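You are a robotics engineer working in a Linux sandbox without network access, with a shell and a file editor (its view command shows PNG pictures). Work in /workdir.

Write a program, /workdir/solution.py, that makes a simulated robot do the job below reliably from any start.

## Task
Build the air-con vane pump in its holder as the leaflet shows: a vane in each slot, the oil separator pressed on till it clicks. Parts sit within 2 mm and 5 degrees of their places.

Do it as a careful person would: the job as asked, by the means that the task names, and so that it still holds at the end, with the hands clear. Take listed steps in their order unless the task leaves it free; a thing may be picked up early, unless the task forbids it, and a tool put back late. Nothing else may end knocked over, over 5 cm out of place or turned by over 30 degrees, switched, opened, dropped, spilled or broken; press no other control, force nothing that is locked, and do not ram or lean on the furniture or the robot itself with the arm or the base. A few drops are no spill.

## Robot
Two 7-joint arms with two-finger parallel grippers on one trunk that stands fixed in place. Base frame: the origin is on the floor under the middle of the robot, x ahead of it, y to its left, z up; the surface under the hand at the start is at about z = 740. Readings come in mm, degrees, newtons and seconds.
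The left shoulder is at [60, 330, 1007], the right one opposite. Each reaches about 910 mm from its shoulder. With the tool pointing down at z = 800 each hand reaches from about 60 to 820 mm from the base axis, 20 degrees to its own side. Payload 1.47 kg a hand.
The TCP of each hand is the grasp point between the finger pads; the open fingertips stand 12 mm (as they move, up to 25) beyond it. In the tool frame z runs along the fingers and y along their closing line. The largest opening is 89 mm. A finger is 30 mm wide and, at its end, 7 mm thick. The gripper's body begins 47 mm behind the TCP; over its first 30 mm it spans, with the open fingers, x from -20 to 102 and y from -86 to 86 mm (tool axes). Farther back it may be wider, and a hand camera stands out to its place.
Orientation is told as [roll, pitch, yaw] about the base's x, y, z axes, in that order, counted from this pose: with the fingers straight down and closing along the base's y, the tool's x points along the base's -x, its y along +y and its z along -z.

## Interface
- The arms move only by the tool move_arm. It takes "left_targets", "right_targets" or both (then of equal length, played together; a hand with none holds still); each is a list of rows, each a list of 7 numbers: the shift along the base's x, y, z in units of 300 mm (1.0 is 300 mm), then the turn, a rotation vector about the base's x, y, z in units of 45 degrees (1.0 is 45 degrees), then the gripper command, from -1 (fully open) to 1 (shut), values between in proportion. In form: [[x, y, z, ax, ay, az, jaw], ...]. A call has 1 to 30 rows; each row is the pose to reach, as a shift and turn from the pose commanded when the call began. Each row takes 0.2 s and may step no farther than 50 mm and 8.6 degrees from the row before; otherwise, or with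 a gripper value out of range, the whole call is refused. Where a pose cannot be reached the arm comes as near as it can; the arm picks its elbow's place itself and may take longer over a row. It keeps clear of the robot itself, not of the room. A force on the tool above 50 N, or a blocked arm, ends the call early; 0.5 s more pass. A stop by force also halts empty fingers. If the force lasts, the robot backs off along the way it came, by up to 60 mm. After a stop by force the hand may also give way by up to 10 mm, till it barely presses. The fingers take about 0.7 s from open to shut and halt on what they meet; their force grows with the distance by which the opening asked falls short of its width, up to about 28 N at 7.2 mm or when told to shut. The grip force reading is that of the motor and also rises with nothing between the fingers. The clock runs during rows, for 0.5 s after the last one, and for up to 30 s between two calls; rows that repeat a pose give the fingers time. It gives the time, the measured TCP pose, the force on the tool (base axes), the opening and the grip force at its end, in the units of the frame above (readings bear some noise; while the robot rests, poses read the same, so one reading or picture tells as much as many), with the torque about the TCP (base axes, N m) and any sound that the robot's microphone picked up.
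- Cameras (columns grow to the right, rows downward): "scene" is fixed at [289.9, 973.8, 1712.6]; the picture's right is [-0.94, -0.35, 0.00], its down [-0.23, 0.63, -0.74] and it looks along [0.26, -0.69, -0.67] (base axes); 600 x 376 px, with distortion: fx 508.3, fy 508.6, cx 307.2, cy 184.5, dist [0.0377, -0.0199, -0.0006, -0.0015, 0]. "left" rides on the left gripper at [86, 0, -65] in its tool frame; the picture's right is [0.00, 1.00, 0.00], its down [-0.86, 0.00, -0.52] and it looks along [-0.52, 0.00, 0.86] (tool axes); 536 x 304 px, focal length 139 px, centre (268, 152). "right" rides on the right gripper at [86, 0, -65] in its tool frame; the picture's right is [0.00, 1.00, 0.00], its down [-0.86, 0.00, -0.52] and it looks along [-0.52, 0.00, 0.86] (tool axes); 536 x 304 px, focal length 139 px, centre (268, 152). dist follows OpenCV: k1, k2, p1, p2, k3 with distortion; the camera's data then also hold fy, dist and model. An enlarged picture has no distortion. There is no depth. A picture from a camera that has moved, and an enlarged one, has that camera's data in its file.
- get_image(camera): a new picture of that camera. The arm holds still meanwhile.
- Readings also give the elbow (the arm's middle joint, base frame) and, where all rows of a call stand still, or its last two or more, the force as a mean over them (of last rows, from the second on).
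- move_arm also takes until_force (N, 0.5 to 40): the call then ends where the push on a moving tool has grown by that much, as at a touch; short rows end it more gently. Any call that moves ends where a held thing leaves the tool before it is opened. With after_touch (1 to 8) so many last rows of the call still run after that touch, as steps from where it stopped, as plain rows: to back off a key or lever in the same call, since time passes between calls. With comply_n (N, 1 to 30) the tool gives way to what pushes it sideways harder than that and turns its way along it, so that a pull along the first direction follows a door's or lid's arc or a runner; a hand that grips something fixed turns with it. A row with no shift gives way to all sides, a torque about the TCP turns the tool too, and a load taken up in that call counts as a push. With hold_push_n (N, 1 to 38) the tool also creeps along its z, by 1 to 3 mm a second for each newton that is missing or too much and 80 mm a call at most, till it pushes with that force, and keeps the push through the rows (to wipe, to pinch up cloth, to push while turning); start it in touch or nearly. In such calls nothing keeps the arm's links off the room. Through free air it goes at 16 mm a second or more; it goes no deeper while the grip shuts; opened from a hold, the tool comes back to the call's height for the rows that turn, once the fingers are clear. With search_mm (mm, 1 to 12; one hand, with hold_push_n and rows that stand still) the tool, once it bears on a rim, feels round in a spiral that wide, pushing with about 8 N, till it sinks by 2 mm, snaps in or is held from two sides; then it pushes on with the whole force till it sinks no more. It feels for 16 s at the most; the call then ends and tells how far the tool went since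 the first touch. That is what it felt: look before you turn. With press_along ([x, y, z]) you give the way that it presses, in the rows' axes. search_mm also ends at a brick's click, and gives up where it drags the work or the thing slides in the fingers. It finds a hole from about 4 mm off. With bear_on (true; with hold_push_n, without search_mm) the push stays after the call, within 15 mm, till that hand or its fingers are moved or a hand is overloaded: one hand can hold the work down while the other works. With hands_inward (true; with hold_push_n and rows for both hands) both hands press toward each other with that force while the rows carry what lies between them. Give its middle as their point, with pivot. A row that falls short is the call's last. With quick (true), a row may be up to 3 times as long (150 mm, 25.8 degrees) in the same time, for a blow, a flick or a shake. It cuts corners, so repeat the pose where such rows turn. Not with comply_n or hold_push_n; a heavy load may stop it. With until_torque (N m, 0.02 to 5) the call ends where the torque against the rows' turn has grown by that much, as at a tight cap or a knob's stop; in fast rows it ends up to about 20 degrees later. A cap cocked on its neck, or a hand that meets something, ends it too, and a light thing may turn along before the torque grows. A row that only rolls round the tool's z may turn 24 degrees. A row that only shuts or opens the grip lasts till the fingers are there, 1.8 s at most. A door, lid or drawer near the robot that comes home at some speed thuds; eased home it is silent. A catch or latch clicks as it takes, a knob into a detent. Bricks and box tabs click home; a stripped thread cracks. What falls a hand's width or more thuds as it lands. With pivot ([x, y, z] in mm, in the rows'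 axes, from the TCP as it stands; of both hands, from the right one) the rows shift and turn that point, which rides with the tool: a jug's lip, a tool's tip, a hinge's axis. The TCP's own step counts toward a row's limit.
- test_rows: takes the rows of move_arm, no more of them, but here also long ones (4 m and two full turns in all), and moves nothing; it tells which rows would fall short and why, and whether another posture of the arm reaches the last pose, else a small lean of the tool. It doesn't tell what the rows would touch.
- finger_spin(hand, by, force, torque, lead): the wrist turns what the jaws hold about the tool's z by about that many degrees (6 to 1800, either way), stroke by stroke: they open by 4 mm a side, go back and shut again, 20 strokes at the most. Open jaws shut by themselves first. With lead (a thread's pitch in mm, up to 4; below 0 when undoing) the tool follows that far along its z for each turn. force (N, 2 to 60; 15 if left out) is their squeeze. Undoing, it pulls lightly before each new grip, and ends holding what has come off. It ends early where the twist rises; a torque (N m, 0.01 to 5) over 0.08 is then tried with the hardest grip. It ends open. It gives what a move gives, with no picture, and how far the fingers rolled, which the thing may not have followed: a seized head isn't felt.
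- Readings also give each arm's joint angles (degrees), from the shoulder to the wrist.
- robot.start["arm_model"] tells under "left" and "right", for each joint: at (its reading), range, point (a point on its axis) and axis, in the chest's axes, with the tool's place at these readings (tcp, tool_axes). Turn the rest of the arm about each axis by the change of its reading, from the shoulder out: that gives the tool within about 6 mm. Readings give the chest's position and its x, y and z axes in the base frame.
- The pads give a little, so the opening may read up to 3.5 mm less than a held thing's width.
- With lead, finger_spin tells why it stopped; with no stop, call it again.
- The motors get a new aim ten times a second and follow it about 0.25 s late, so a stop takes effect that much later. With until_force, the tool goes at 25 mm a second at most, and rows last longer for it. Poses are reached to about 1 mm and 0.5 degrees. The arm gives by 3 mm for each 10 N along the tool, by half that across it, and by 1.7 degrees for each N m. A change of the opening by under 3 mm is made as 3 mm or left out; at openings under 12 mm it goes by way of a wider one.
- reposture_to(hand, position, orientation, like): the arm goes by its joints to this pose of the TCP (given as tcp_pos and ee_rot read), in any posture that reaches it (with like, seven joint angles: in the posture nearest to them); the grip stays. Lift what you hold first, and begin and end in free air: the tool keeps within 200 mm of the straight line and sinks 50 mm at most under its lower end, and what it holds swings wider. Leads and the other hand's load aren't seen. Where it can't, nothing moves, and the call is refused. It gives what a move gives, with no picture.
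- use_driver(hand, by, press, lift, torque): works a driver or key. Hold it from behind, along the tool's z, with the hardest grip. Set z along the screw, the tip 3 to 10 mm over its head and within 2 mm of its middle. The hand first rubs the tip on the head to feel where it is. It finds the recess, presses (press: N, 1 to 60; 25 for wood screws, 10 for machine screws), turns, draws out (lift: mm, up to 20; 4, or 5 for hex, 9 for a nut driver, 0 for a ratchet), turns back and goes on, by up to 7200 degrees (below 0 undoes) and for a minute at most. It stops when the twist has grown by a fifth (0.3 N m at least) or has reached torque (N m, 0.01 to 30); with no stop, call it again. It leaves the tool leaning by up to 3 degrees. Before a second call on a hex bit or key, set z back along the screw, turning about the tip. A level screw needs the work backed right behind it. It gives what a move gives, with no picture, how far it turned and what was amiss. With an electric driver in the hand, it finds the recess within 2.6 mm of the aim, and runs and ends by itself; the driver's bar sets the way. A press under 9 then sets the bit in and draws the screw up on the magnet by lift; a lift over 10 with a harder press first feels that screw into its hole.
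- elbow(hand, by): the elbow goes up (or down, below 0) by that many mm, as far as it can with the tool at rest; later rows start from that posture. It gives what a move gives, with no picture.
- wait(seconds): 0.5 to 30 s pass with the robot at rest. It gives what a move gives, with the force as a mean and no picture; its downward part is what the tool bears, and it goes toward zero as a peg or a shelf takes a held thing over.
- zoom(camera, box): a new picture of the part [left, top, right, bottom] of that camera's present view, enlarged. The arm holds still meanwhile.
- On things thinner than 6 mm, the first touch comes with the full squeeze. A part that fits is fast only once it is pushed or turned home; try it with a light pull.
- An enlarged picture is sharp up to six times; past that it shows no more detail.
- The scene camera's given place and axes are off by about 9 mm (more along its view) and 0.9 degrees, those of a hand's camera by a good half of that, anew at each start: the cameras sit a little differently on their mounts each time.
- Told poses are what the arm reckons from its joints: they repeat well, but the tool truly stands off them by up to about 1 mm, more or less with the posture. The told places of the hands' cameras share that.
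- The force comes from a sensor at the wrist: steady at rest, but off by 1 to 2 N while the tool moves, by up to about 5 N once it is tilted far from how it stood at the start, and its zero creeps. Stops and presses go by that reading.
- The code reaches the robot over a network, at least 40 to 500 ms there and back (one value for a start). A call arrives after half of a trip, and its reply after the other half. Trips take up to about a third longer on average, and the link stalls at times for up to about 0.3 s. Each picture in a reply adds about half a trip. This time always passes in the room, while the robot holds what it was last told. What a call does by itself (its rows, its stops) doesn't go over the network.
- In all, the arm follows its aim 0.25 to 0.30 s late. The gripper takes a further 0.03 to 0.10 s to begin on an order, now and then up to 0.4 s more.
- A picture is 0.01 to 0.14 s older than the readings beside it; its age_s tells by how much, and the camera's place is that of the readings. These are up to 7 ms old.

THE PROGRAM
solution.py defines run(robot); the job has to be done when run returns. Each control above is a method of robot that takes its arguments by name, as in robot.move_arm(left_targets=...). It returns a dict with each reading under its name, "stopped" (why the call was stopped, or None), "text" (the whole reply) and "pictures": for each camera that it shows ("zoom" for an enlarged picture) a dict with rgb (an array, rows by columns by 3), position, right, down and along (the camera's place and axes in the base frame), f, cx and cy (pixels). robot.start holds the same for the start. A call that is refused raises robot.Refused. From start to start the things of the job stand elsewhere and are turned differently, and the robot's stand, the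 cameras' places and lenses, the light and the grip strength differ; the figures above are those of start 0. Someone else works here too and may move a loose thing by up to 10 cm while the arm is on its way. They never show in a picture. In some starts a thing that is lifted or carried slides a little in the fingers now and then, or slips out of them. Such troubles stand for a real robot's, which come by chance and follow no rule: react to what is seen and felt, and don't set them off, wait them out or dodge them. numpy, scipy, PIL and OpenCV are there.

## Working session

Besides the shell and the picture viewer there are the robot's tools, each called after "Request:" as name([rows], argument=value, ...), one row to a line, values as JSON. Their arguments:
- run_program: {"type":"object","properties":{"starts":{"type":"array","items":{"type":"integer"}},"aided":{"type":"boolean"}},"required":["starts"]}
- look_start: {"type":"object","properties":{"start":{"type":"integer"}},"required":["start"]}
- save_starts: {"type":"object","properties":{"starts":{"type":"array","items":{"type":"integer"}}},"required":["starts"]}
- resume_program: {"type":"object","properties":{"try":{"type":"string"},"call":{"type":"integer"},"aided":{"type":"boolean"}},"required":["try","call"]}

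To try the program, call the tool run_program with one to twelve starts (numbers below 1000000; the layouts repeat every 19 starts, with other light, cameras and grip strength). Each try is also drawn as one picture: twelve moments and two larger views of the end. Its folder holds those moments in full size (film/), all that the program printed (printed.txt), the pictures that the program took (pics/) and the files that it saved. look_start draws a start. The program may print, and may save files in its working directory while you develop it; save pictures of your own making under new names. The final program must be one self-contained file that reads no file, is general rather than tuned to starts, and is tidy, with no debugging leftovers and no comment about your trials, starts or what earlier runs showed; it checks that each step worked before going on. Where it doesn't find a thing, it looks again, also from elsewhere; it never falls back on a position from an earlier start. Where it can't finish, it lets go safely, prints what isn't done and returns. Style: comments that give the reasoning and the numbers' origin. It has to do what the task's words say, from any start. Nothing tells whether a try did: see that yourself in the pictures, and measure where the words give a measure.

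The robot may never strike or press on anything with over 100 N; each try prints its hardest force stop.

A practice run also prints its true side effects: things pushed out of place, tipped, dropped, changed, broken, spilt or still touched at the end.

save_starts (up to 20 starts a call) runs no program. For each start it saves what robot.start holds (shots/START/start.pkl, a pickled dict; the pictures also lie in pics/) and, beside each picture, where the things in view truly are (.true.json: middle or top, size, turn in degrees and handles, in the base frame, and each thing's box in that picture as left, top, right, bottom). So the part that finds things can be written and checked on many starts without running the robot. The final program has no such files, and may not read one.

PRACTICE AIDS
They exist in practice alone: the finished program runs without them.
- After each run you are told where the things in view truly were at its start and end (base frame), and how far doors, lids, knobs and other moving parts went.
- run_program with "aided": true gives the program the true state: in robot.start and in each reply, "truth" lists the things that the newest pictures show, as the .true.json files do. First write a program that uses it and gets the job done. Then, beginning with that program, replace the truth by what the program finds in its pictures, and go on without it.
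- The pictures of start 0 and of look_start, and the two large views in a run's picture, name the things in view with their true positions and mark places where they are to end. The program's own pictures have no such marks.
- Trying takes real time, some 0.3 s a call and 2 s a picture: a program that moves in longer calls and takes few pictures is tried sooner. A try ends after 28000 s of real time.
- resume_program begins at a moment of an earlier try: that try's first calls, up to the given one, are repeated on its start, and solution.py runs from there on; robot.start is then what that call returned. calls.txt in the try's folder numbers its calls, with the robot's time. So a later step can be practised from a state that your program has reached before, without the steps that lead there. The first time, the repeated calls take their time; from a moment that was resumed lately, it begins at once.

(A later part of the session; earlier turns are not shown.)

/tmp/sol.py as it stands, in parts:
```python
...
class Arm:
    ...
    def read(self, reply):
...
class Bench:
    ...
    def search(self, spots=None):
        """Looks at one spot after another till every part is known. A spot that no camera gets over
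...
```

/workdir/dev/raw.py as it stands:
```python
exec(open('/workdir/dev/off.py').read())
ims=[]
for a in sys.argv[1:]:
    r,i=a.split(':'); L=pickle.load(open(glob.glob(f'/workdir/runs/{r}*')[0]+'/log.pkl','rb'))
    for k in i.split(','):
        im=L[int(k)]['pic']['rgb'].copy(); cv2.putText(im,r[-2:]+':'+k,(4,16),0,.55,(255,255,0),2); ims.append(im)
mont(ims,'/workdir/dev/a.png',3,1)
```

Request:
run_program(starts=[129,130,131,132,133,134,135,136,137,138])

```text
start 129: the program ran to its end; ended at 1052 s after 562 calls; force stops 0; side effects: none; picture: runs/030_start129/film.png
truly, at the start (base frame, mm): dowel pin middle [577.0, 105.0, 779.0], turned -90.0 degrees; dowel pin middle [632.0, 105.0, 779.0], turned -90.0 degrees; oval-bore cylinder middle [492.0, 170.0, 765.0], turned -14.0 degrees; slotted rotor middle [773.0, -143.0, 799.0], turned -107.0 degrees; sliding vane middle [597.0, -110.0, 770.0], turned -90.0 degrees; sliding vane middle [597.0, -148.0, 770.0], turned -90.0 degrees; sliding vane middle [597.0, -186.0, 770.0], turned -90.0 degrees; sliding vane middle [597.0, -224.0, 770.0], turned -90.0 degrees; sliding vane middle [597.0, -262.0, 770.0], turned -90.0 degrees; compressor rear plate middle [733.0, -303.0, 762.0], turned 26.0 degrees; oil separator middle [480.0, -179.0, 758.0], turned -18.0 degrees; compressor front head middle [647.0, -10.0, 776.0], turned -90.0 degrees; red work board middle [677.0, -10.0, 766.0], turned -90.0 degrees
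truly, at the end (base frame, mm): dowel pin middle [606.0, -7.0, 816.0], turned -93.0 degrees; dowel pin middle [685.0, -11.0, 816.0], turned -92.0 degrees; oval-bore cylinder middle [595.0, 2.0, 807.0], turned -69.0 degrees; slotted rotor middle [773.0, -143.0, 799.0], turned -107.0 degrees; sliding vane middle [597.0, -110.0, 770.0], turned -90.0 degrees; sliding vane middle [597.0, -148.0, 770.0], turned -90.0 degrees; sliding vane middle [597.0, -186.0, 770.0], turned -90.0 degrees; sliding vane middle [597.0, -224.0, 770.0], turned -90.0 degrees; sliding vane middle [597.0, -262.0, 770.0], turned -90.0 degrees; compressor rear plate middle [733.0, -303.0, 762.0], turned 26.0 degrees; oil separator middle [480.0, -179.0, 758.0], turned -18.0 degrees; yellow patch lead middle [605.0, 740.0, 742.0]; yellow banana plug middle [738.0, 714.0, 746.0], turned 90.0 degrees
Stopped: the cylinder couldn't be fitted.
Not fitted: cylinder, rotor, vane 1, vane 2, vane 3, vane 4, vane 5, rear plate, oil separator.

start 130: the program ran to its end; ended at 1950 s after 892 calls; force stops 0; side effects: none; picture: runs/030_start130/film.png
truly, at the start (base frame, mm): dowel pin middle [527.0, 205.0, 779.0], turned -90.0 degrees; dowel pin middle [582.0, 205.0, 779.0], turned -90.0 degrees; oval-bore cylinder middle [497.0, 341.0, 770.0], turned -151.0 degrees; slotted rotor middle [494.0, -12.0, 799.0], turned 91.0 degrees; sliding vane middle [547.0, -10.0, 770.0], turned -90.0 degrees; sliding vane middle [547.0, -48.0, 770.0], turned -90.0 degrees; sliding vane middle [547.0, -86.0, 770.0], turned -90.0 degrees; sliding vane middle [547.0, -124.0, 770.0], turned -90.0 degrees; sliding vane middle [547.0, -162.0, 770.0], turned -90.0 degrees; compressor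 rear plate middle [465.0, -181.0, 763.0], turned 14.0 degrees; oil separator middle [654.0, -41.0, 770.0], turned 170.0 degrees; compressor front head middle [597.0, 90.0, 776.0], turned -90.0 degrees; red work board middle [627.0, 90.0, 766.0], turned -90.0 degrees
truly, at the end (base frame, mm): oval-bore cylinder middle [597.0, 90.0, 816.0], turned -91.0 degrees; slotted rotor middle [597.0, 90.0, 805.0], turned -165.0 degrees; sliding vane middle [580.0, 85.0, 816.0], turned -164.0 degrees; sliding vane middle [596.0, 73.0, 816.0], turned -92.0 degrees; sliding vane middle [613.0, 84.0, 816.0], turned 159.0 degrees; sliding vane middle [608.0, 103.0, 816.0], turned -129.0 degrees; sliding vane middle [635.0, 56.0, 754.0], turned -36.0 degrees; compressor rear plate middle [465.0, -181.0, 763.0], turned 14.0 degrees; oil separator middle [654.0, -41.0, 770.0], turned 170.0 degrees; yellow patch lead middle [555.0, 840.0, 742.0]
Stopped: the vane 5 couldn't be fitted.
Not fitted: vane 5, rear plate, oil separator.

start 131: the program ran to its end; ended at 1137 s after 558 calls; force stops 0; side effects: none; picture: runs/030_start131/film.png
truly, at the start (base frame, mm): dowel pin middle [527.0, 205.0, 779.0], turned -90.0 degrees; dowel pin middle [582.0, 205.0, 779.0], turned -90.0 degrees; oval-bore cylinder middle [566.0, 341.0, 770.0], turned 66.0 degrees; slotted rotor middle [648.0, 186.0, 799.0], turned -11.0 degrees; sliding vane middle [547.0, -10.0, 770.0], turned -90.0 degrees; sliding vane middle [547.0, -48.0, 770.0], turned -90.0 degrees; sliding vane middle [547.0, -86.0, 770.0], turned -90.0 degrees; sliding vane middle [547.0, -124.0, 770.0], turned -90.0 degrees; sliding vane middle [547.0, -162.0, 770.0], turned -90.0 degrees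; compressor rear plate middle [648.0, -196.0, 763.0], turned 52.0 degrees; oil separator middle [401.0, 47.0, 757.0], turned 149.0 degrees; compressor front head middle [597.0, 90.0, 776.0], turned -90.0 degrees; red work board middle [627.0, 90.0, 766.0], turned -90.0 degrees
truly, at the end (base frame, mm): oval-bore cylinder middle [597.0, 90.0, 816.0], turned 90.0 degrees; slotted rotor middle [597.0, 90.0, 805.0], turned -13.0 degrees; sliding vane middle [598.0, 73.0, 816.0], turned -85.0 degrees; sliding vane middle [413.0, -111.0, 742.0], turned -1.0 degrees; sliding vane middle [547.0, -86.0, 770.0], turned -90.0 degrees; sliding vane middle [547.0, -124.0, 770.0], turned -90.0 degrees; sliding vane middle [547.0, -162.0, 770.0], turned -90.0 degrees; compressor rear plate middle [648.0, -196.0, 763.0], turned 52.0 degrees; oil separator middle [401.0, 47.0, 757.0], turned 149.0 degrees; yellow patch lead middle [556.0, 840.0, 742.0]
Stopped: the vane 2 couldn't be fitted.
Not fitted: vane 2, vane 3, vane 4, vane 5, rear plate, oil separator.

start 132: the program ran to its end; ended at 1741 s after 934 calls; force stops 0; side effects: vp plate was dropped, not set down; vp separator was dropped, not set down; vp rotor was dropped, not set down; picture: runs/030_start132/film.png
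truly, at the start (base frame, mm): dowel pin middle [527.0, 55.0, 779.0], turned -90.0 degrees; dowel pin middle [582.0, 55.0, 779.0], turned -90.0 degrees; oval-bore cylinder middle [700.0, 160.0, 770.0], turned 122.0 degrees; slotted rotor middle [637.0, 45.0, 799.0], turned -165.0 degrees; sliding vane middle [547.0, -160.0, 770.0], turned -90.0 degrees; sliding vane middle [547.0, -198.0, 770.0], turned -90.0 degrees; sliding vane middle [547.0, -236.0, 770.0], turned -90.0 degrees; sliding vane middle [547.0, -274.0, 770.0], turned -90.0 degrees; sliding vane middle [547.0, -312.0, 770.0], turned -90.0 degrees; compressor rear plate middle [723.0, -211.0, 765.0], turned -88.0 degrees; oil separator middle [595.0, -285.0, 770.0], turned 157.0 degrees; compressor front head middle [597.0, -60.0, 776.0], turned -90.0 degrees; red work board middle [627.0, -60.0, 766.0], turned -90.0 degrees
truly, at the end (base frame, mm): dowel pin middle [559.0, -60.0, 816.0], turned -104.0 degrees; dowel pin middle [635.0, -60.0, 816.0], turned -120.0 degrees; oval-bore cylinder middle [597.0, -60.0, 816.0], turned -89.0 degrees; slotted rotor middle [597.0, -60.0, 805.0], turned -163.0 degrees; sliding vane middle [581.0, -65.0, 816.0], turned 18.0 degrees; sliding vane middle [597.0, -77.0, 816.0], turned -90.0 degrees; sliding vane middle [613.0, -66.0, 816.0], turned -18.0 degrees; sliding vane middle [609.0, -44.0, 816.0], turned -127.0 degrees; sliding vane middle [587.0, -46.0, 816.0], turned -54.0 degrees; compressor rear plate middle [597.0, -60.0, 847.0], turned -89.0 degrees; oil separator middle [597.0, -60.0, 864.0], turned 128.0 degrees; yellow patch lead middle [555.0, 690.0, 742.0]; yellow banana plug middle [688.0, 664.0, 746.0], turned 90.0 degrees; yellow banana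 plug middle [688.0, 716.0, 746.0], turned 90.0 degrees
The pump is built.

start 133: the program ran to its end; ended at 1265 s after 720 calls; force stops 0; side effects: none; picture: runs/030_start133/film.png
truly, at the start (base frame, mm): dowel pin middle [577.0, 205.0, 779.0], turned -90.0 degrees; dowel pin middle [632.0, 205.0, 779.0], turned -90.0 degrees; oval-bore cylinder middle [702.0, 347.0, 770.0], turned -40.0 degrees; slotted rotor middle [511.0, 214.0, 787.0], turned -9.0 degrees; sliding vane middle [597.0, -10.0, 770.0], turned -90.0 degrees; sliding vane middle [597.0, -48.0, 770.0], turned -90.0 degrees; sliding vane middle [597.0, -86.0, 770.0], turned -90.0 degrees; sliding vane middle [597.0, -124.0, 770.0], turned -90.0 degrees; sliding vane middle [597.0, -162.0, 770.0], turned -90.0 degrees; compressor rear plate middle [768.0, -51.0, 765.0], turned 105.0 degrees; oil separator middle [772.0, -159.0, 770.0], turned -172.0 degrees
truly, at the end (base frame, mm): dowel pin middle [685.0, 90.0, 816.0], turned -79.0 degrees; oval-bore cylinder middle [647.0, 91.0, 816.0], turned -91.0 degrees; slotted rotor middle [647.0, 91.0, 805.0], turned -19.0 degrees; sliding vane middle [630.0, 86.0, 816.0], turned 17.0 degrees; sliding vane middle [647.0, 74.0, 816.0], turned 89.0 degrees; sliding vane middle [664.0, 85.0, 816.0], turned -18.0 degrees; compressor rear plate middle [647.0, 91.0, 847.0], turned 88.0 degrees; oil separator middle [647.0, 91.0, 864.0], turned -157.0 degrees; yellow patch lead middle [605.0, 840.0, 742.0]
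The pump is built.

start 134: the program ran to its end; ended at 1494 s after 856 calls; force stops 0; side effects: none; picture: runs/030_start134/film.png
truly, at the start (base frame, mm): dowel pin middle [627.0, 205.0, 779.0], turned -90.0 degrees; dowel pin middle [682.0, 205.0, 779.0], turned -90.0 degrees; oval-bore cylinder middle [735.0, 358.0, 770.0], turned 78.0 degrees; slotted rotor middle [844.0, 243.0, 799.0], turned 30.0 degrees; sliding vane middle [647.0, -10.0, 770.0], turned -90.0 degrees; sliding vane middle [647.0, -48.0, 770.0], turned -90.0 degrees; sliding vane middle [647.0, -86.0, 770.0], turned -90.0 degrees; sliding vane middle [647.0, -124.0, 770.0], turned -90.0 degrees; sliding vane middle [647.0, -162.0, 770.0], turned -90.0 degrees; compressor rear plate middle [819.0, -8.0, 765.0], turned -149.0 degrees; oil separator middle [614.0, -252.0, 758.0], turned 45.0 degrees; compressor front head middle [697.0, 90.0, 776.0], turned -90.0 degrees; red work board middle [727.0, 90.0, 766.0], turned -90.0 degrees
truly, at the end (base frame, mm): oval-bore cylinder middle [697.0, 90.0, 816.0], turned 89.0 degrees; slotted rotor middle [696.0, 90.0, 805.0], turned 51.0 degrees; sliding vane middle [696.0, 73.0, 816.0], turned -93.0 degrees; sliding vane middle [713.0, 84.0, 816.0], turned 159.0 degrees; compressor rear plate middle [810.0, -34.0, 765.0], turned -166.0 degrees; oil separator middle [614.0, -252.0, 758.0], turned 45.0 degrees
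Stopped: the rear plate couldn't be fitted.
Not fitted: rear plate, oil separator.

start 135: the program ran to its end; ended at 957 s after 468 calls; force stops 0; side effects: vp rotor is still touched; picture: runs/030_start135/film.png
truly, at the start (base frame, mm): dowel pin middle [527.0, 205.0, 779.0], turned -90.0 degrees; dowel pin middle [582.0, 205.0, 779.0], turned -90.0 degrees; oval-bore cylinder middle [469.0, 128.0, 768.0], turned 27.0 degrees; slotted rotor middle [747.0, 177.0, 799.0], turned -129.0 degrees; sliding vane middle [547.0, -10.0, 770.0], turned -90.0 degrees; sliding vane middle [547.0, -48.0, 770.0], turned -90.0 degrees; sliding vane middle [547.0, -86.0, 770.0], turned -90.0 degrees; sliding vane middle [547.0, -124.0, 770.0], turned -90.0 degrees; sliding vane middle [547.0, -162.0, 770.0], turned -90.0 degrees; compressor rear plate middle [474.0, -192.0, 763.0], turned 173.0 degrees; oil separator middle [666.0, -200.0, 765.0], turned 28.0 degrees; compressor front head middle [597.0, 90.0, 776.0], turned -90.0 degrees; red work board middle [627.0, 90.0, 766.0], turned -90.0 degrees
truly, at the end (base frame, mm): dowel pin middle [560.0, 92.0, 816.0], turned -106.0 degrees; dowel pin middle [636.0, 89.0, 816.0], turned -107.0 degrees; oval-bore cylinder middle [598.0, 90.0, 816.0], turned 88.0 degrees; slotted rotor middle [180.0, 144.0, 755.0], turned -180.0 degrees; sliding vane middle [547.0, -10.0, 770.0], turned -90.0 degrees; sliding vane middle [547.0, -48.0, 770.0], turned -90.0 degrees; sliding vane middle [547.0, -86.0, 770.0], turned -90.0 degrees; sliding vane middle [547.0, -124.0, 770.0], turned -90.0 degrees; sliding vane middle [547.0, -162.0, 770.0], turned -90.0 degrees; compressor rear plate middle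 [474.0, -192.0, 763.0], turned 173.0 degrees; oil separator middle [666.0, -200.0, 765.0], turned 28.0 degrees; yellow patch lead middle [555.0, 840.0, 742.0]
Stopped: the rotor couldn't be fitted.
Not fitted: rotor, vane 1, vane 2, vane 3, vane 4, vane 5, rear plate, oil separator.

start 136: the program ran to its end; ended at 871 s after 406 calls; force stops 0; side effects: vp barrel is still touched; picture: runs/030_start136/film.png
truly, at the start (base frame, mm): dowel pin middle [577.0, 155.0, 779.0], turned -90.0 degrees; dowel pin middle [632.0, 155.0, 779.0], turned -90.0 degrees; oval-bore cylinder middle [647.0, 245.0, 770.0], turned 168.0 degrees; slotted rotor middle [782.0, 142.0, 799.0], turned -144.0 degrees; sliding vane middle [597.0, -60.0, 770.0], turned -90.0 degrees; sliding vane middle [597.0, -98.0, 770.0], turned -90.0 degrees; sliding vane middle [597.0, -136.0, 770.0], turned -90.0 degrees; sliding vane middle [597.0, -174.0, 770.0], turned -90.0 degrees; sliding vane middle [597.0, -212.0, 770.0], turned -90.0 degrees; compressor rear plate middle [524.0, -123.0, 764.0], turned -167.0 degrees; oil separator middle [617.0, -275.0, 758.0], turned -49.0 degrees; compressor front head middle [647.0, 40.0, 776.0], turned -90.0 degrees
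truly, at the end (base frame, mm): dowel pin middle [609.0, 42.0, 816.0], turned -92.0 degrees; dowel pin middle [685.0, 39.0, 816.0], turned -92.0 degrees; oval-bore cylinder middle [203.0, 58.0, 753.0], turned 0.0 degrees; slotted rotor middle [782.0, 142.0, 799.0], turned -144.0 degrees; sliding vane middle [597.0, -60.0, 770.0], turned -90.0 degrees; sliding vane middle [597.0, -98.0, 770.0], turned -90.0 degrees; sliding vane middle [597.0, -136.0, 770.0], turned -90.0 degrees; sliding vane middle [597.0, -174.0, 770.0], turned -90.0 degrees; sliding vane middle [597.0, -212.0, 770.0], turned -90.0 degrees; compressor rear plate middle [523.0, -123.0, 764.0], turned -167.0 degrees; oil separator middle [617.0, -275.0, 758.0], turned -49.0 degrees; yellow patch lead middle [605.0, 790.0, 742.0]
Stopped: the cylinder couldn't be fitted.
Not fitted: cylinder, rotor, vane 1, vane 2, vane 3, vane 4, vane 5, rear plate, oil separator.

start 137: the program ran to its end; ended at 1445 s after 816 calls; force stops 0; side effects: none; picture: runs/030_start137/film.png
truly, at the start (base frame, mm): dowel pin middle [627.0, 205.0, 779.0], turned -90.0 degrees; dowel pin middle [682.0, 205.0, 779.0], turned -90.0 degrees; oval-bore cylinder middle [556.0, 34.0, 766.0], turned -137.0 degrees; slotted rotor middle [564.0, 267.0, 787.0], turned -141.0 degrees; sliding vane middle [647.0, -10.0, 770.0], turned -90.0 degrees; sliding vane middle [647.0, -48.0, 770.0], turned -90.0 degrees; sliding vane middle [647.0, -86.0, 770.0], turned -90.0 degrees; sliding vane middle [647.0, -124.0, 770.0], turned -90.0 degrees; sliding vane middle [647.0, -162.0, 770.0], turned -90.0 degrees; compressor rear plate middle [730.0, -77.0, 765.0], turned -66.0 degrees; oil separator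 middle [645.0, -212.0, 758.0], turned -56.0 degrees
truly, at the end (base frame, mm): oval-bore cylinder middle [697.0, 91.0, 816.0], turned -91.0 degrees; slotted rotor middle [697.0, 90.0, 805.0], turned -91.0 degrees; compressor rear plate middle [697.0, 91.0, 847.0], turned -90.0 degrees; oil separator middle [884.0, 127.0, 761.0], turned 127.0 degrees
Stopped: the oil separator couldn't be fitted.
Not fitted: oil separator.

start 138: the program ran to its end; ended at 1290 s after 843 calls; force stops 0; side effects: none; picture: runs/030_start138/film.png
truly, at the start (base frame, mm): dowel pin middle [577.0, 105.0, 779.0], turned -90.0 degrees; dowel pin middle [632.0, 105.0, 779.0], turned -90.0 degrees; oval-bore cylinder middle [776.0, 234.0, 770.0], turned 91.0 degrees; slotted rotor middle [510.0, 83.0, 787.0], turned 116.0 degrees; sliding vane middle [597.0, -110.0, 770.0], turned -90.0 degrees; sliding vane middle [597.0, -148.0, 770.0], turned -90.0 degrees; sliding vane middle [597.0, -186.0, 770.0], turned -90.0 degrees; sliding vane middle [597.0, -224.0, 770.0], turned -90.0 degrees; sliding vane middle [597.0, -262.0, 770.0], turned -90.0 degrees; compressor rear plate middle [546.0, -341.0, 753.0], turned -73.0 degrees; oil separator middle [552.0, -210.0, 770.0], turned 132.0 degrees; compressor front head middle [647.0, -10.0, 776.0], turned -90.0 degrees; red work board middle [677.0, -10.0, 766.0], turned -90.0 degrees
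truly, at the end (base frame, mm): dowel pin middle [608.0, -10.0, 816.0], turned -88.0 degrees; dowel pin middle [684.0, -10.0, 816.0], turned -105.0 degrees; oval-bore cylinder middle [752.0, 144.0, 770.0], turned 105.0 degrees; slotted rotor middle [510.0, 83.0, 787.0], turned 116.0 degrees; sliding vane middle [597.0, -110.0, 770.0], turned -90.0 degrees; sliding vane middle [597.0, -148.0, 770.0], turned -90.0 degrees; sliding vane middle [597.0, -186.0, 770.0], turned -90.0 degrees; sliding vane middle [597.0, -224.0, 770.0], turned -90.0 degrees; sliding vane middle [597.0, -262.0, 770.0], turned -90.0 degrees; compressor rear plate middle [546.0, -341.0, 753.0], turned -73.0 degrees; oil separator middle [552.0, -210.0, 770.0], turned 132.0 degrees; yellow patch lead middle [606.0, 740.0, 742.0]; yellow banana plug middle [738.0, 714.0, 746.0], turned 90.0 degrees
Stopped: the cylinder couldn't be fitted.
Not fitted: cylinder, rotor, vane 1, vane 2, vane 3, vane 4, vane 5, rear plate, oil separator.
```

```bash
cd /workdir && for s in 129 138 134 137; do echo "=== $s"; grep -n "DROP\|patch\|TROUBLE\|plan \|drag\|search" runs/030_start$s/log.txt | awk '/DROP/{f=1} f' | cut -d: -f2- | cut -c1-135 | tail -32; done
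```

```text
=== 129
[413s c241 v42] DROP cylinder 0.80 [-13.89  19.25  64.8 ]
[417s c244 v42] TROUBLE the cylinder has slipped out of the fingers
[433s c254 v45] patch [574.91  15.96 780.  ] 1 (0.38 [601.26  -5.75 815.53] 10.42 ['cylinder'])
[468s c257 v46] patch [664.48  -9.64 801.71] 8 (0.31 [628.42   7.26 867.32] 32.49 ['cylinder'])
[504s c262 v48] patch [572.94  25.2  780.  ] 1 (0.33 [609.68  -6.12 838.07] 35.19 ['cylinder'])
[544s c268 v50] patch [565.56 -30.55 780.  ] 1 (0.31 [626.18  38.95 843.22] 33.20 ['cylinder'])
[575s c270 v51] patch [852.35 221.48 780.  ] 1 (0.21 [837.35 203.37 787.05] 0.00 ['rotor'])
[600s c272 v52] patch [599.06 -65.26 780.  ] 1 (0.35 [605.91  41.62 854.63] 29.63 ['cylinder'])
[615s c277 v54] patch [575.87 -24.67 780.  ] 1 (0.52 [593.07  12.12 823.27] 58.95 ['cylinder'])
[677s c302 v56] TROUBLE no hand gets round the dowel pin 2
[714s c328 v58] TROUBLE no hand gets round the dowel pin 2
[751s c354 v60] TROUBLE no hand gets round the dowel pin 2
[788s c380 v62] TROUBLE no hand gets round the dowel pin 2
[824s c405 v64] TROUBLE no hand gets round the dowel pin 2
[861s c431 v66] TROUBLE no hand gets round the dowel pin 2
[898s c457 v68] TROUBLE no hand gets round the dowel pin 2
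[935s c483 v70] TROUBLE no hand gets round the dowel pin 2
[971s c509 v72] TROUBLE no hand gets round the dowel pin 2
[1008s c535 v74] TROUBLE no hand gets round the dowel pin 2
[1045s c561 v76] TROUBLE no hand gets round the dowel pin 2
=== 138
[407s c246 v43] DROP cylinder 0.23 [ 88.53 175.58  61.32]
[409s c248 v43] TROUBLE the cylinder has slipped out of the fingers
[418s c255 v45] patch [753.69 141.27 780.  ] 1 (0.95 [752.76 143.63 769.97] 0.00 ['cylinder'])
[497s c306 v50] TROUBLE no hand can take the cylinder as it lies
[573s c360 v55] TROUBLE no hand can take the cylinder as it lies
[648s c414 v60] TROUBLE no hand can take the cylinder as it lies
[720s c463 v65] TROUBLE no hand can take the cylinder as it lies
[793s c515 v70] TROUBLE no hand can take the cylinder as it lies
[870s c567 v75] TROUBLE no hand can take the cylinder as it lies
[962s c626 v80] TROUBLE no hand can take the cylinder as it lies
[1039s c679 v85] TROUBLE no hand can take the cylinder as it lies
[1122s c733 v90] TROUBLE no hand can take the cylinder as it lies
[1208s c789 v95] TROUBLE no hand can take the cylinder as it lies
[1281s c842 v100] TROUBLE no hand can take the cylinder as it lies
=== 134
[1010s c593 v93] plan rear plate right [ 1.07  3.98 42.64] 32.00 0 32
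[1025s c603 v94] TROUBLE the fingers didn't shut on the rear plate
[1034s c611 v96] patch [810.33 -36.87 780.  ] 1 (0.76 [809.8  -35.67 778.8 ] 4.10 ['rear plate'])
[1040s c614 v97] plan rear plate left [ 5.03  5.03 42.64] 32.00 0 32
[1064s c628 v98] TROUBLE the fingers didn't shut on the rear plate
[1078s c636 v100] patch [810.37 -36.71 780.  ] 1 (0.76 [809.88 -35.81 779.18] 4.09 ['rear plate'])
[1096s c639 v101] plan rear plate right [ 1.07  3.98 42.64] 32.00 0 32
[1115s c651 v102] TROUBLE the fingers didn't shut on the rear plate
[1128s c659 v104] patch [810.52 -36.96 780.  ] 1 (0.76 [809.79 -35.88 779.17] 4.09 ['rear plate'])
[1144s c662 v105] plan rear plate left [ 1.79  6.68 42.3 ] 40.00 0 32
[1168s c676 v106] TROUBLE the fingers didn't shut on the rear plate
[1183s c684 v108] patch [810.53 -36.78 780.  ] 1 (0.76 [810.01 -35.83 778.82] 3.80 ['rear plate'])
[1189s c687 v109] plan rear plate right [ 1.07  3.98 42.64] 32.00 0 32
[1206s c699 v110] TROUBLE the fingers didn't shut on the rear plate
[1214s c707 v112] patch [810.36 -36.94 780.  ] 1 (0.76 [809.84 -35.87 778.65] 4.00 ['rear plate'])
[1220s c710 v113] plan rear plate left [ 3.46  5.98 42.3 ] 40.00 0 32
[1249s c725 v114] TROUBLE the fingers didn't shut on the rear plate
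[1266s c734 v116] patch [810.35 -36.82 780.  ] 1 (0.75 [809.99 -35.85 778.61] 4.14 ['rear plate'])
[1280s c739 v117] plan rear plate left [ 0.    9.39 41.41] 48.00 0 32
[1302s c751 v118] TROUBLE the fingers didn't shut on the rear plate
[1319s c760 v120] patch [810.42 -36.7  780.  ] 1 (0.76 [809.79 -35.63 778.89] 3.99 ['rear plate'])
[1326s c763 v121] plan rear plate right [ 1.07  3.98 42.64] 32.00 0 32
[1350s c776 v122] TROUBLE the fingers didn't shut on the rear plate
[1363s c784 v124] patch [810.39 -36.87 780.  ] 1 (0.76 [810.   -35.93 778.73] 4.09 ['rear plate'])
[1369s c787 v125] plan rear plate left [ 5.03  5.03 42.64] 32.00 0 32
[1396s c801 v126] TROUBLE the fingers didn't shut on the rear plate
[1413s c811 v128] patch [810.46 -36.92 780.  ] 1 (0.75 [809.96 -35.85 778.79] 3.89 ['rear plate'])
[1420s c814 v129] plan rear plate right [-11.28   6.51  39.98] 56.00 0 32
[1444s c829 v130] TROUBLE the fingers didn't shut on the rear plate
[1455s c837 v132] patch [810.59 -36.77 780.  ] 1 (0.78 [810.25 -35.82 778.9 ] 3.85 ['rear plate'])
[1464s c842 v133] plan rear plate right [-9.44  5.45 41.41] 48.00 0 32
[1486s c854 v134] TROUBLE the fingers didn't shut on the rear plate
=== 137
[1048s c621 v101] plan rear plate right [ 0.31  0.31 42.41] 24.00 0 32
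[1105s c666 v109] plan oil separator right [-0.   -0.8  32.11] 24.00 0 40
[1134s c680 v110] DROP oil separator 0.82 [ -2.93 -12.8   86.44]
[1136s c682 v110] TROUBLE the oil separator has slipped out of the fingers
[1156s c694 v113] patch [715.49  89.87 850.36] 8 False
[1192s c701 v115] patch [870.75 115.94 780.  ] 1 (0.84 [886.45 120.12 767.38] 135.39 ['oil separator'])
[1210s c705 v116] drag left 42.00 [1.39 7.88 0.  ]
[1223s c709 v116] dragged [ 2.51  8.55  0.05 -0.2  -0.35 -0.  ] [-0.7 -2.3  3.8]
[1224s c710 v116] TROUBLE no hand can take the oil separator as it lies
[1226s c712 v116] TROUBLE the left arm didn't get there: it fell short
[1233s c717 v117] drag left 42.00 [-1.39 -7.88  0.  ]
[1249s c722 v117] dragged [-1.35 -8.37 -5.14 -0.14 -0.04 -0.2 ] [-0.4 -1.5  0.1]
[1250s c723 v117] TROUBLE no hand can take the oil separator as it lies
[1263s c729 v118] TROUBLE the oil separator isn't where it was
[1277s c737 v120] patch [875.91 114.08 780.  ] 1 (0.82 [885.6  113.49 764.04] 172.80 ['oil separator'])
[1293s c740 v121] plan oil separator left [-8.95  3.13 -9.09] 148.03 0 40
[1298s c743 v122] TROUBLE the oil separator isn't where it was
[1305s c750 v124] patch [875.69 114.46 780.  ] 1 (0.82 [885.16 115.04 762.49] 177.83 ['oil separator'])
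[1322s c753 v125] drag left 42.00 [1.39 7.88 0.  ]
[1335s c757 v125] dragged [ 3.5   7.37 -4.79 -0.24 -0.21 -0.1 ] [ 0.3 -2.2  3.8]
[1336s c758 v125] TROUBLE no hand can take the oil separator as it lies
[1344s c764 v126] drag left 42.00 [1.39 7.88 0.  ]
[1355s c768 v126] dragged [ 1.41  6.5  -6.31 -0.34 -0.36 -0.1 ] [ 0.3 -1.5  4.2]
[1357s c769 v126] TROUBLE no hand can take the oil separator as it lies
[1365s c775 v127] drag left 42.00 [1.39 7.88 0.  ]
[1376s c779 v127] TROUBLE no hand can take the oil separator as it lies
[1384s c785 v128] drag left 42.00 [-1.39  7.88  0.  ]
[1395s c789 v128] TROUBLE no hand can take the oil separator as it lies
[1405s c795 v129] plan oil separator left [-12.23  -4.86  -9.59] 137.09 0 40
[1420s c804 v130] TROUBLE the fingers didn't shut on the oil separator
[1427s c810 v131] drag left 42.00 [1.39 7.88 0.  ]
[1439s c814 v131] TROUBLE no hand can take the oil separator as it lies
```

```bash
cd /workdir && for s in 130 131 135 136; do echo "=== $s"; grep -n "DROP\|patch\|TROUBLE\|plan \|drag\|search" runs/030_start$s/log.txt | awk '/DROP/{f=1} f' | cut -d: -f2- | cut -c1-125 | grep -v "patch.*\((0.[0-3]\|False\)" | tail -14; done; python3 dev/raw.py 030_start129:45,46,54 030_start138:45 030_start134:96,97 030_start137:115,120,124
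```

```text
=== 130
[1588s c818 v132] patch [629.13  45.45 780.  ] 1 (0.44 [638.23  53.98 759.34] 90.00 ['vane 5'])
[1601s c824 v134] patch [634.96  47.78 780.  ] 1 (0.85 [636.3   55.8  755.99] 84.64 ['vane 5'])
[1612s c828 v135] TROUBLE no hand can take the vane 5 as it lies
[1636s c832 v136] TROUBLE no hand can take the vane 5 as it lies
[1660s c836 v137] TROUBLE no hand can take the vane 5 as it lies
[1692s c841 v138] TROUBLE no hand can take the vane 5 as it lies
[1723s c846 v139] TROUBLE no hand can take the vane 5 as it lies
[1753s c851 v140] TROUBLE no hand can take the vane 5 as it lies
[1787s c856 v141] TROUBLE the vane 5 isn't where it was
[1823s c873 v146] patch [636.19  46.32 780.  ] 1 (0.94 [635.9   56.66 753.91] 90.00 ['vane 5'])
[1836s c877 v147] TROUBLE no hand can take the vane 5 as it lies
[1862s c881 v148] TROUBLE no hand can take the vane 5 as it lies
[1892s c886 v149] TROUBLE no hand can take the vane 5 as it lies
[1924s c891 v150] TROUBLE no hand can take the vane 5 as it lies
=== 131
[884s c469 v77] TROUBLE no hand can take the vane 2 as it lies
[912s c475 v78] TROUBLE no hand can take the vane 2 as it lies
[937s c480 v79] TROUBLE no hand can take the vane 2 as it lies
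[958s c484 v80] TROUBLE no hand can take the vane 2 as it lies
[976s c488 v81] drag left 14.00 [  9.72 -55.15   0.  ]
[1006s c493 v81] dragged [ 10.4  -56.03 -25.71   0.03   0.19  -0.25] [ 0.   0.  -0.7]
[1007s c494 v81] TROUBLE no hand can take the vane 2 as it lies
[1020s c500 v82] TROUBLE the vane 2 isn't where it was
[1032s c509 v85] patch [586.67  13.85 780.  ] 1 (0.95 [587.62  20.82 753.97] 90.00 ['vane 2'])
[1038s c512 v86] plan vane 2 left [ 0.  23.6 32.5] 90.00 0 15
[1061s c524 v87] TROUBLE the fingers didn't shut on the vane 2
[1086s c537 v90] patch [623.75 -15.6  780.  ] 1 (0.97 [630.59 -21.68 753.98] 90.00 ['vane 2'])
[1099s c541 v91] plan vane 2 right [-3.8  21.76 17.75] 90.00 0 35.50
[1119s c550 v92] TROUBLE the vane 2 can't change hands as it is held
=== 135
[523s c306 v53] DROP rotor 0.43 [-47.62  24.3   65.2 ]
[526s c308 v53] TROUBLE the rotor has slipped out of the fingers
[645s c364 v67] patch [615.24  89.5  838.17] 8 (0.44 [590.05  91.98 858.81] 86.07 ['rotor'])
[645s c364 v67] TROUBLE the rotor isn't to be seen
[778s c416 v81] patch [615.24  89.5  838.17] 8 (0.41 [615.41  74.86 881.29] 177.13 ['rotor'])
[778s c416 v81] TROUBLE the rotor isn't to be seen
[923s c467 v95] patch [615.24  89.5  838.17] 8 (0.44 [600.02  94.02 845.77] 5.97 ['rotor'])
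=== 136
[403s c243 v44] DROP cylinder 0.68 [ 4.66 42.31 61.25]
[405s c245 v44] TROUBLE the cylinder has slipped out of the fingers
[576s c301 v60] TROUBLE the cylinder isn't to be seen
[723s c353 v74] TROUBLE the cylinder isn't to be seen
```

View /workdir/dev/a.png

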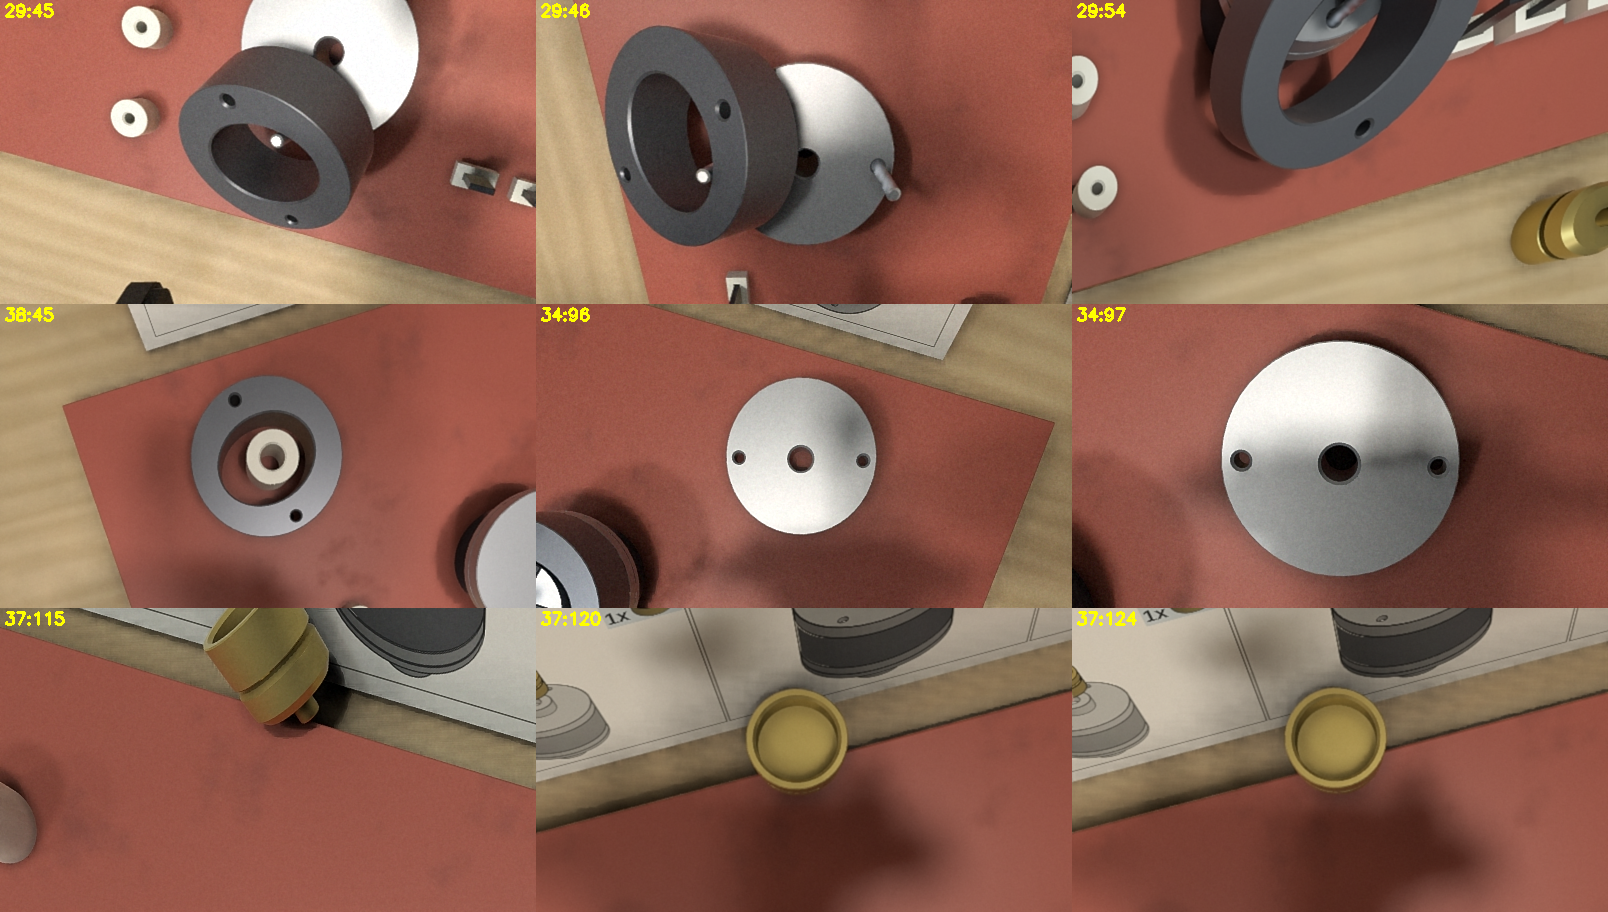

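```bash
cd /workdir && for d in runs/030*; do echo $(basename $d | cut -c10-) $(grep -o "DROP.*" $d/log.txt | sed 's/DROP //; s/  */ /g' | cut -c1-48 | tr '\n' ';'); done; echo; cat dev/drops.py | head -30; echo; for d in runs/0{0,1,2}*; do [ -f $d/log.txt ] || continue; grep -q DROP $d/log.txt && continue; grep -H "slipped" $d/log.txt | sed 's/runs\///; s/\/log.txt//; s/TROUBLE the//; s/has slipped.*//' ; done | tr '\n' ';'; echo; ls runs | wc -l
```

```text
129 cylinder 0.80 [-13.89 19.25 64.8 ];
130 cylinder 0.82 [-4.61 11.05 69.43];rotor 0.59 [-22.57 -20.24 61.75];vane 3 0.74 [ 7.42 -25.29 68.14];
131 cylinder 0.38 [-15.26 143.16 61.26];rotor 0.86 [-0.21 0.66 60.89];vane 2 0.55 [ -8.96 -56.45 69.45];
132 cylinder 0.45 [ 53.85 110.32 61.07];rear plate 0.03 [ 118.37 -141.94 68.83];oil separator 0.04 [ -2.8 -212.6 76.59];
133 cylinder 0.79 [ 4.77 12.52 69.8 ];rotor 0.26 [-105.14 98.61 61.44];vane 1 0.81 [ 8.3 7.33 67.92];oil separator 0.14 [ 108.24 -216.44 76.82];
134 rotor 0.46 [71.58 77.08 61.84];vane 5 0.67 [ -5.71 -72.47 68.87];rear plate 0.74 [ 20.22 -18.75 69.57];
135 rotor 0.43 [-47.62 24.3 65.2 ];
136 cylinder 0.68 [ 4.66 42.31 61.25];
137 rotor 0.30 [-89.41 117.83 62.42];vane 4 0.20 [ -40.27 -175.53 68.08];rear plate 0.20 [ 26.26 -133.7 67.64];oil separator 0.82 [ -2.93 -12.8 86.44];
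138 cylinder 0.23 [ 88.53 175.58 61.32];

"""drops.py kind seed n : can a dropped part be taken?"""
__name__='x';exec(open('/workdir/dev/plans.py').read())
kind,seed,n=sys.argv[1],int(sys.argv[2]),int(sys.argv[3]);rng=np.random.default_rng(seed)
bad=[];ends=0;t0=time.time()
for trial in range(n):
    s=int(rng.integers(19));j=job(s)
    part=j.vanes[rng.integers(5)] if kind=='vane' else j.pins[rng.integers(2)]
    for p in j.parts[:j.parts.index(part)]:
        p.pose=j.place_of(p);j.fitted.append(p)
    start=part.pose[:3,3];others=[t for t in j.things() if t is not part]
    while True:
        u=rng.random()**1.5;spot=start*(1-u)+u*j.head.pose[:3,3]+rng.normal(0,22,3)
        turn=(90,0,0) if kind=='pin' or rng.random()<.65 else (0,90,0)
        part.pose=laid_down(part.shape,rot([0,0,rng.uniform(0,360)])@rot(turn),spot,752.1)
        if clearance(part,others)>0.2 and clearance(part,j.room[1:2])<1: break
    pl=j.planner(part).for_lying()
    if pl is None:
        t1=time.time();dr=j.planner(part).for_dragging();t1=time.time()-t1;p0=part.pose;pl2=None
        if dr:
            part.pose=shifted(p0,dr[2]);pl2=j.planner(part).for_lying();part.pose=p0
        print('NONE',s,part.name,turn,apply(inverse(j.site),part.middle()).round(),round(bearing(part.pose[:3,2])),'drag',dr and (dr[0].side,round(180-tilt_of(dr[1])),dr[2][:2].round().tolist()),f'{t1:.0f}s','then',pl2 and pl2.width,flush=True)
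        bad.append(pl2 is None)
    else: ends+=pl.width>20
print(kind,n,'none',len(bad),'hard',sum(bad),'by ends',ends,f'{time.time()-t0:.0f}s')

012_start39:[216s c119 v27]  dowel pin 2 ;012_start47:[171s c120 v27]  dowel pin 2 ;015_start58:[293s c194 v37]  rotor ;015_start69:[347s c215 v39]  vane 1 ;016_start69:[193s c117 v26]  dowel pin 2 ;017_start58:[464s c325 v54]  vane 2 ;017_start69:[612s c409 v64]  vane 5 ;018_start77:[640s c436 v64]  vane 2 ;018_start77:[757s c510 v73]  vane 3 ;018_start81:[611s c346 v58]  vane 1 ;019_start104:[516s c339 v51]  vane 3 ;019_start86:[497s c300 v48]  vane 1 ;019_start86:[554s c325 v53]  vane 1 ;020_start88:[703s c418 v66]  vane 4 ;020_start91:[486s c270 v47]  rotor ;020_start91:[576s c320 v55]  vane 1 ;020_start91:[975s c547 v82]  rear plate ;020_start94:[686s c394 v62]  vane 4 ;025_start107:[279s c166 v36]  dowel pin 2 ;025_start107:[780s c503 v76]  vane 5 ;025_start109:[591s c360 v56]  vane 2 ;025_start109:[674s c403 v63]  vane 2 ;025_start114:[200s c98 v30]  dowel pin 1 ;025_start114:[497s c286 v50]  rotor ;025_start115:[390s c248 v46]  cylinder ;
132
```

```bash
cd /workdir && python3 - <<'EOF'
import glob,re,numpy as np
for d in sorted(glob.glob('runs/0*')):
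    try: t=open(d+'/log.txt').read()
    except: continue
    if 'DROP' in t: continue
    lines=t.split('\n')
    for i,l in enumerate(lines):
        if 'slipped' in l:
            name=re.search(r'the (.*?) has',l)[1]
            prev=[x for x in lines[:i] if f'measure {name}' in x][-1:]
            head=re.findall(r'\[(.*?)\]',re.findall(r'mount right.*',t)[0])[2].split()[:2] if 'mount right' in t else ''
            nxt=[x for x in lines[i:] if f'measure {name}' in x and float(x.split()[-1])>.5][:1]
            f=lambda x:np.array(re.findall(r'\[(.*?)\]',x[0])[1].split(),float).round() if x else None
            print(d[5:],name,'head',[round(float(h)) for h in head],'from',f(prev),'to',f(nxt),'|',lines[i-1].split(']',1)[1][:70])
EOF
```

```text
012_start39 dowel pin 2 head [698, 90] from [627. 205. 752.] to None |     # move_arm heard: thud
012_start47 dowel pin 2 head [697, 141] from [625. 254. 751.] to None |  lifted 0.00 [ 0.2 -0.5 -0.1] [0.07 0.02 0.  ]
015_start58 rotor head [697, 90] from [844. 243. 751.] to None |  lifted 0.00 [-0.1 -0.6 -0.2] [ 0.07 -0.02  0.02]
015_start69 vane 1 head [597, 39] from [548. -60. 752.] to None |  lifted 0.00 [ 0.2 -0.4  0.3] [0.05 0.03 0.  ]
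016_start69 dowel pin 2 head [597, 39] from [527. 156. 752.] to [528. 155. 752.] |  TROUBLE the left arm didn't get there: stopped in row 1 (left hand): 
017_start58 vane 2 head [697, 90] from [646. -49. 752.] to [647. -47. 752.] |  lifted 0.00 [-0.4  0.2  0. ] [-0.02 -0.06 -0.01]
017_start69 vane 5 head [597, 39] from [ 548. -212.  752.] to [ 548. -213.  752.] |  lifted 0.00 [0.1 0.3 0. ] [-0.04  0.03 -0.01]
018_start77 vane 2 head [697, 90] from [648. -48. 752.] to [647. -48. 752.] |  lifted 0.00 [0.5 0.1 0.7] [-0.03  0.08  0.01]
018_start77 vane 3 head [697, 90] from [648. -86. 752.] to [647. -86. 752.] |  lifted 0.00 [ 0.1 -0.1  0.2] [0.   0.01 0.  ]
018_start81 vane 1 head [647, -10] from [ 597. -111.  752.] to [ 597. -110.  752.] |     # move_arm heard: thud stopped in row 5 (right hand): the held thi
019_start104 vane 3 head [697, 140] from [646. -36. 752.] to [647. -35. 752.] |  lifted 0.00 [ 0.  -0.1 -0.1] [ 0.01  0.   -0.01]
019_start86 vane 1 head [647, 40] from [597. -61. 752.] to [618. -56. 754.] |     # move_arm left joints allow a turn about the tool's z of: [110.0,
019_start86 vane 1 head [647, 40] from [618. -56. 754.] to [589. -15. 759.] |     # move_arm right joints allow a turn about the tool's z of: [100.0
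020_start88 vane 4 head [597, 41] from [ 547. -173.  752.] to [ 528. -126.  759.] |     # move_arm stopped in row 4 (right hand): the held thing left the 
020_start91 rotor head [647, -9] from [ 773. -142.  752.] to [ 772. -142.  752.] |     # move_arm stopped in row 4 (right hand): the held thing left the 
020_start91 vane 1 head [647, -9] from [ 596. -109.  752.] to [ 597. -109.  752.] |  lifted 0.00 [ 0.1 -0.2  0. ] [ 0.01  0.04 -0.02]
020_start91 rear plate head [647, -9] from [ 733. -299.  749.] to [ 667. -181.  752.] |     # move_arm heard: thud stopped in row 8 (right hand): the held thi
020_start94 vane 4 head [597, -60] from [ 548. -273.  752.] to [ 559. -214.  752.] |     # move_arm heard: thud stopped in row 6 (right hand): the held thi
025_start107 dowel pin 2 head [598, 39] from [527. 155. 752.] to [526. 156. 771.] |     # move_arm stopped in row 4 (left hand): the held thing left the t
025_start107 vane 5 head [598, 39] from [ 548. -213.  752.] to [ 584. -213.  758.] |     # move_arm stopped in row 4 (right hand): the held thing left the 
025_start109 vane 2 head [597, -10] from [ 547. -148.  752.] to [ 563. -232.  759.] |     # move_arm heard: thud stopped in row 6 (right hand): the held thi
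025_start109 vane 2 head [597, -10] from [417.  24. 747.] to [434.  69. 742.] |     # move_arm stopped in row 5 (right hand): the held thing left the 
025_start114 dowel pin 1 head [647, 90] from [632. 205. 752.] to [633. 205. 752.] |     # move_arm stopped in row 1 (left hand): the held thing left the t
025_start114 rotor head [647, 90] from [511. 214. 740.] to None |     # move_arm stopped in row 4 (left hand): the held thing left the t
025_start115 cylinder head [697, 90] from [734. 356. 752.] to [723. 297. 752.] |     # move_arm heard: thud stopped in row 6 (left hand): the held thin
```

```bash
cd /workdir && awk '/DROP vane/{f=1} f' runs/030_start131/log.txt | grep -v "patch.*\((0.[0-3]\|False\)" | cut -c1-170 | head -60; python3 dev/show.py 030_start131 86-87 90-92 c3 2>&1 | tail -1
```

```text
[723s c423 v66] DROP vane 2 0.55 [ -8.96 -56.45  69.45]
[727s c426 v66] TROUBLE the vane 2 has slipped out of the fingers
[737s c431 v67] measure vane 2 [547.21 -47.61 752.1 ] [ 0.12  0.01 90.46] 0.23
[756s c441 v70] patch [615.07  91.38 837.72] 16 (0.61 [587.31 101.87 870.8 ] 0.00 ['vane 2'])
[791s c444 v71] measure vane 2 [589.74  94.61 852.64] [-0.    0.   93.77] 0.27
[802s c450 v73] patch [594.66  23.84 780.  ] 1 (0.95 [588.09  32.12 769.6 ] 0.00 ['vane 2'])
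[813s c454 v74] measure vane 2 [588.56  33.99 751.87] [  0.    -0.   136.54] 0.74
[813s c454 v74] TROUBLE no hand can take the vane 2 as it lies
[839s c459 v75] measure vane 2 [588.19  33.27 751.84] [ -0.     0.   136.42] 0.70
[839s c459 v75] TROUBLE no hand can take the vane 2 as it lies
[861s c463 v76] measure vane 2 [588.14  33.29 751.85] [ -0.    -0.   137.04] 0.64
[861s c463 v76] TROUBLE no hand can take the vane 2 as it lies
[884s c469 v77] measure vane 2 [587.94  33.37 751.83] [ -0.    -0.   133.44] 0.83
[884s c469 v77] TROUBLE no hand can take the vane 2 as it lies
[912s c475 v78] measure vane 2 [588.48  33.83 751.87] [  0.    -0.   136.87] 0.72
[912s c475 v78] TROUBLE no hand can take the vane 2 as it lies
[937s c480 v79] measure vane 2 [588.34  33.43 751.85] [ -0.    -0.   137.03] 0.73
[937s c480 v79] TROUBLE no hand can take the vane 2 as it lies
[958s c484 v80] measure vane 2 [588.03  33.45 751.85] [ -0.    -0.   137.24] 0.79
[958s c484 v80] TROUBLE no hand can take the vane 2 as it lies
[976s c488 v81] measure vane 2 [588.89  32.14 751.85] [  0.   -0.  135.6] 0.56
[976s c488 v81] drag left 14.00 [  9.72 -55.15   0.  ]
[1002s c492 v81] on it [ 1.1  -0.33 -0.21  0.03  0.19 -0.25]
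[1006s c493 v81] dragged [ 10.4  -56.03 -25.71   0.03   0.19  -0.25] [ 0.   0.  -0.7]
[1007s c494 v81] TROUBLE no hand can take the vane 2 as it lies
[1020s c500 v82] measure vane 2 [600.24 -31.99 751.85] [  0.   -0.  136.6] 0.06
[1020s c500 v82] TROUBLE the vane 2 isn't where it was
[1025s c504 v83] measure vane 2 [546.94 -48.09 752.15] [-0.04  0.04 90.34] 0.20
[1032s c509 v85] patch [586.67  13.85 780.  ] 1 (0.95 [587.62  20.82 753.97] 90.00 ['vane 2'])
[1038s c512 v86] measure vane 2 [588.19  39.52 754.03] [89.99 -1.74 -1.74] 0.81
[1038s c512 v86] plan vane 2 left [ 0.  23.6 32.5] 90.00 0 15
[1052s c518 v87] measure vane 2 [588.77  40.39 754.03] [89.98 -2.08 -2.08] 0.90
[1060s c523 v87] gripped vane 2 0.00 15 [-0.6 -0.2  1. ]
[1061s c524 v87] TROUBLE the fingers didn't shut on the vane 2
[1073s c530 v88] measure vane 2 [547.17 -47.98 752.16] [ 0.14 -0.07 90.47] 0.20
[1086s c537 v90] patch [623.75 -15.6  780.  ] 1 (0.97 [630.59 -21.68 753.98] 90.00 ['vane 2'])
[1099s c541 v91] measure vane 2 [629.15 -39.05 755.14] [ -9.35 119.19 123.89] 0.86
[1099s c541 v91] plan vane 2 right [-3.8  21.76 17.75] 90.00 0 35.50
[1109s c544 v92] measure vane 2 [629.39 -39.31 754.02] [  1.95 126.39 126.39] 0.96
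[1117s c549 v92] gripped vane 2 35.20 35.50 [-0.3 -0.1  3.1]
[1119s c550 v92] lifted 35.20 [-0.4  0.7  0.5] [-0.14 -0.04 -0.03]
[1119s c550 v92] TROUBLE the vane 2 can't change hands as it is held
[1119s c550 v92] Traceback (most recent call last): |   File "solution.py", line 2319, in run |     job.build() |     ~~~~~~~~~^^ |   File "solution.py", line 2301, in bu
[1137s c558 v92] end; cpu 328.51 elbow min y -335.00
```

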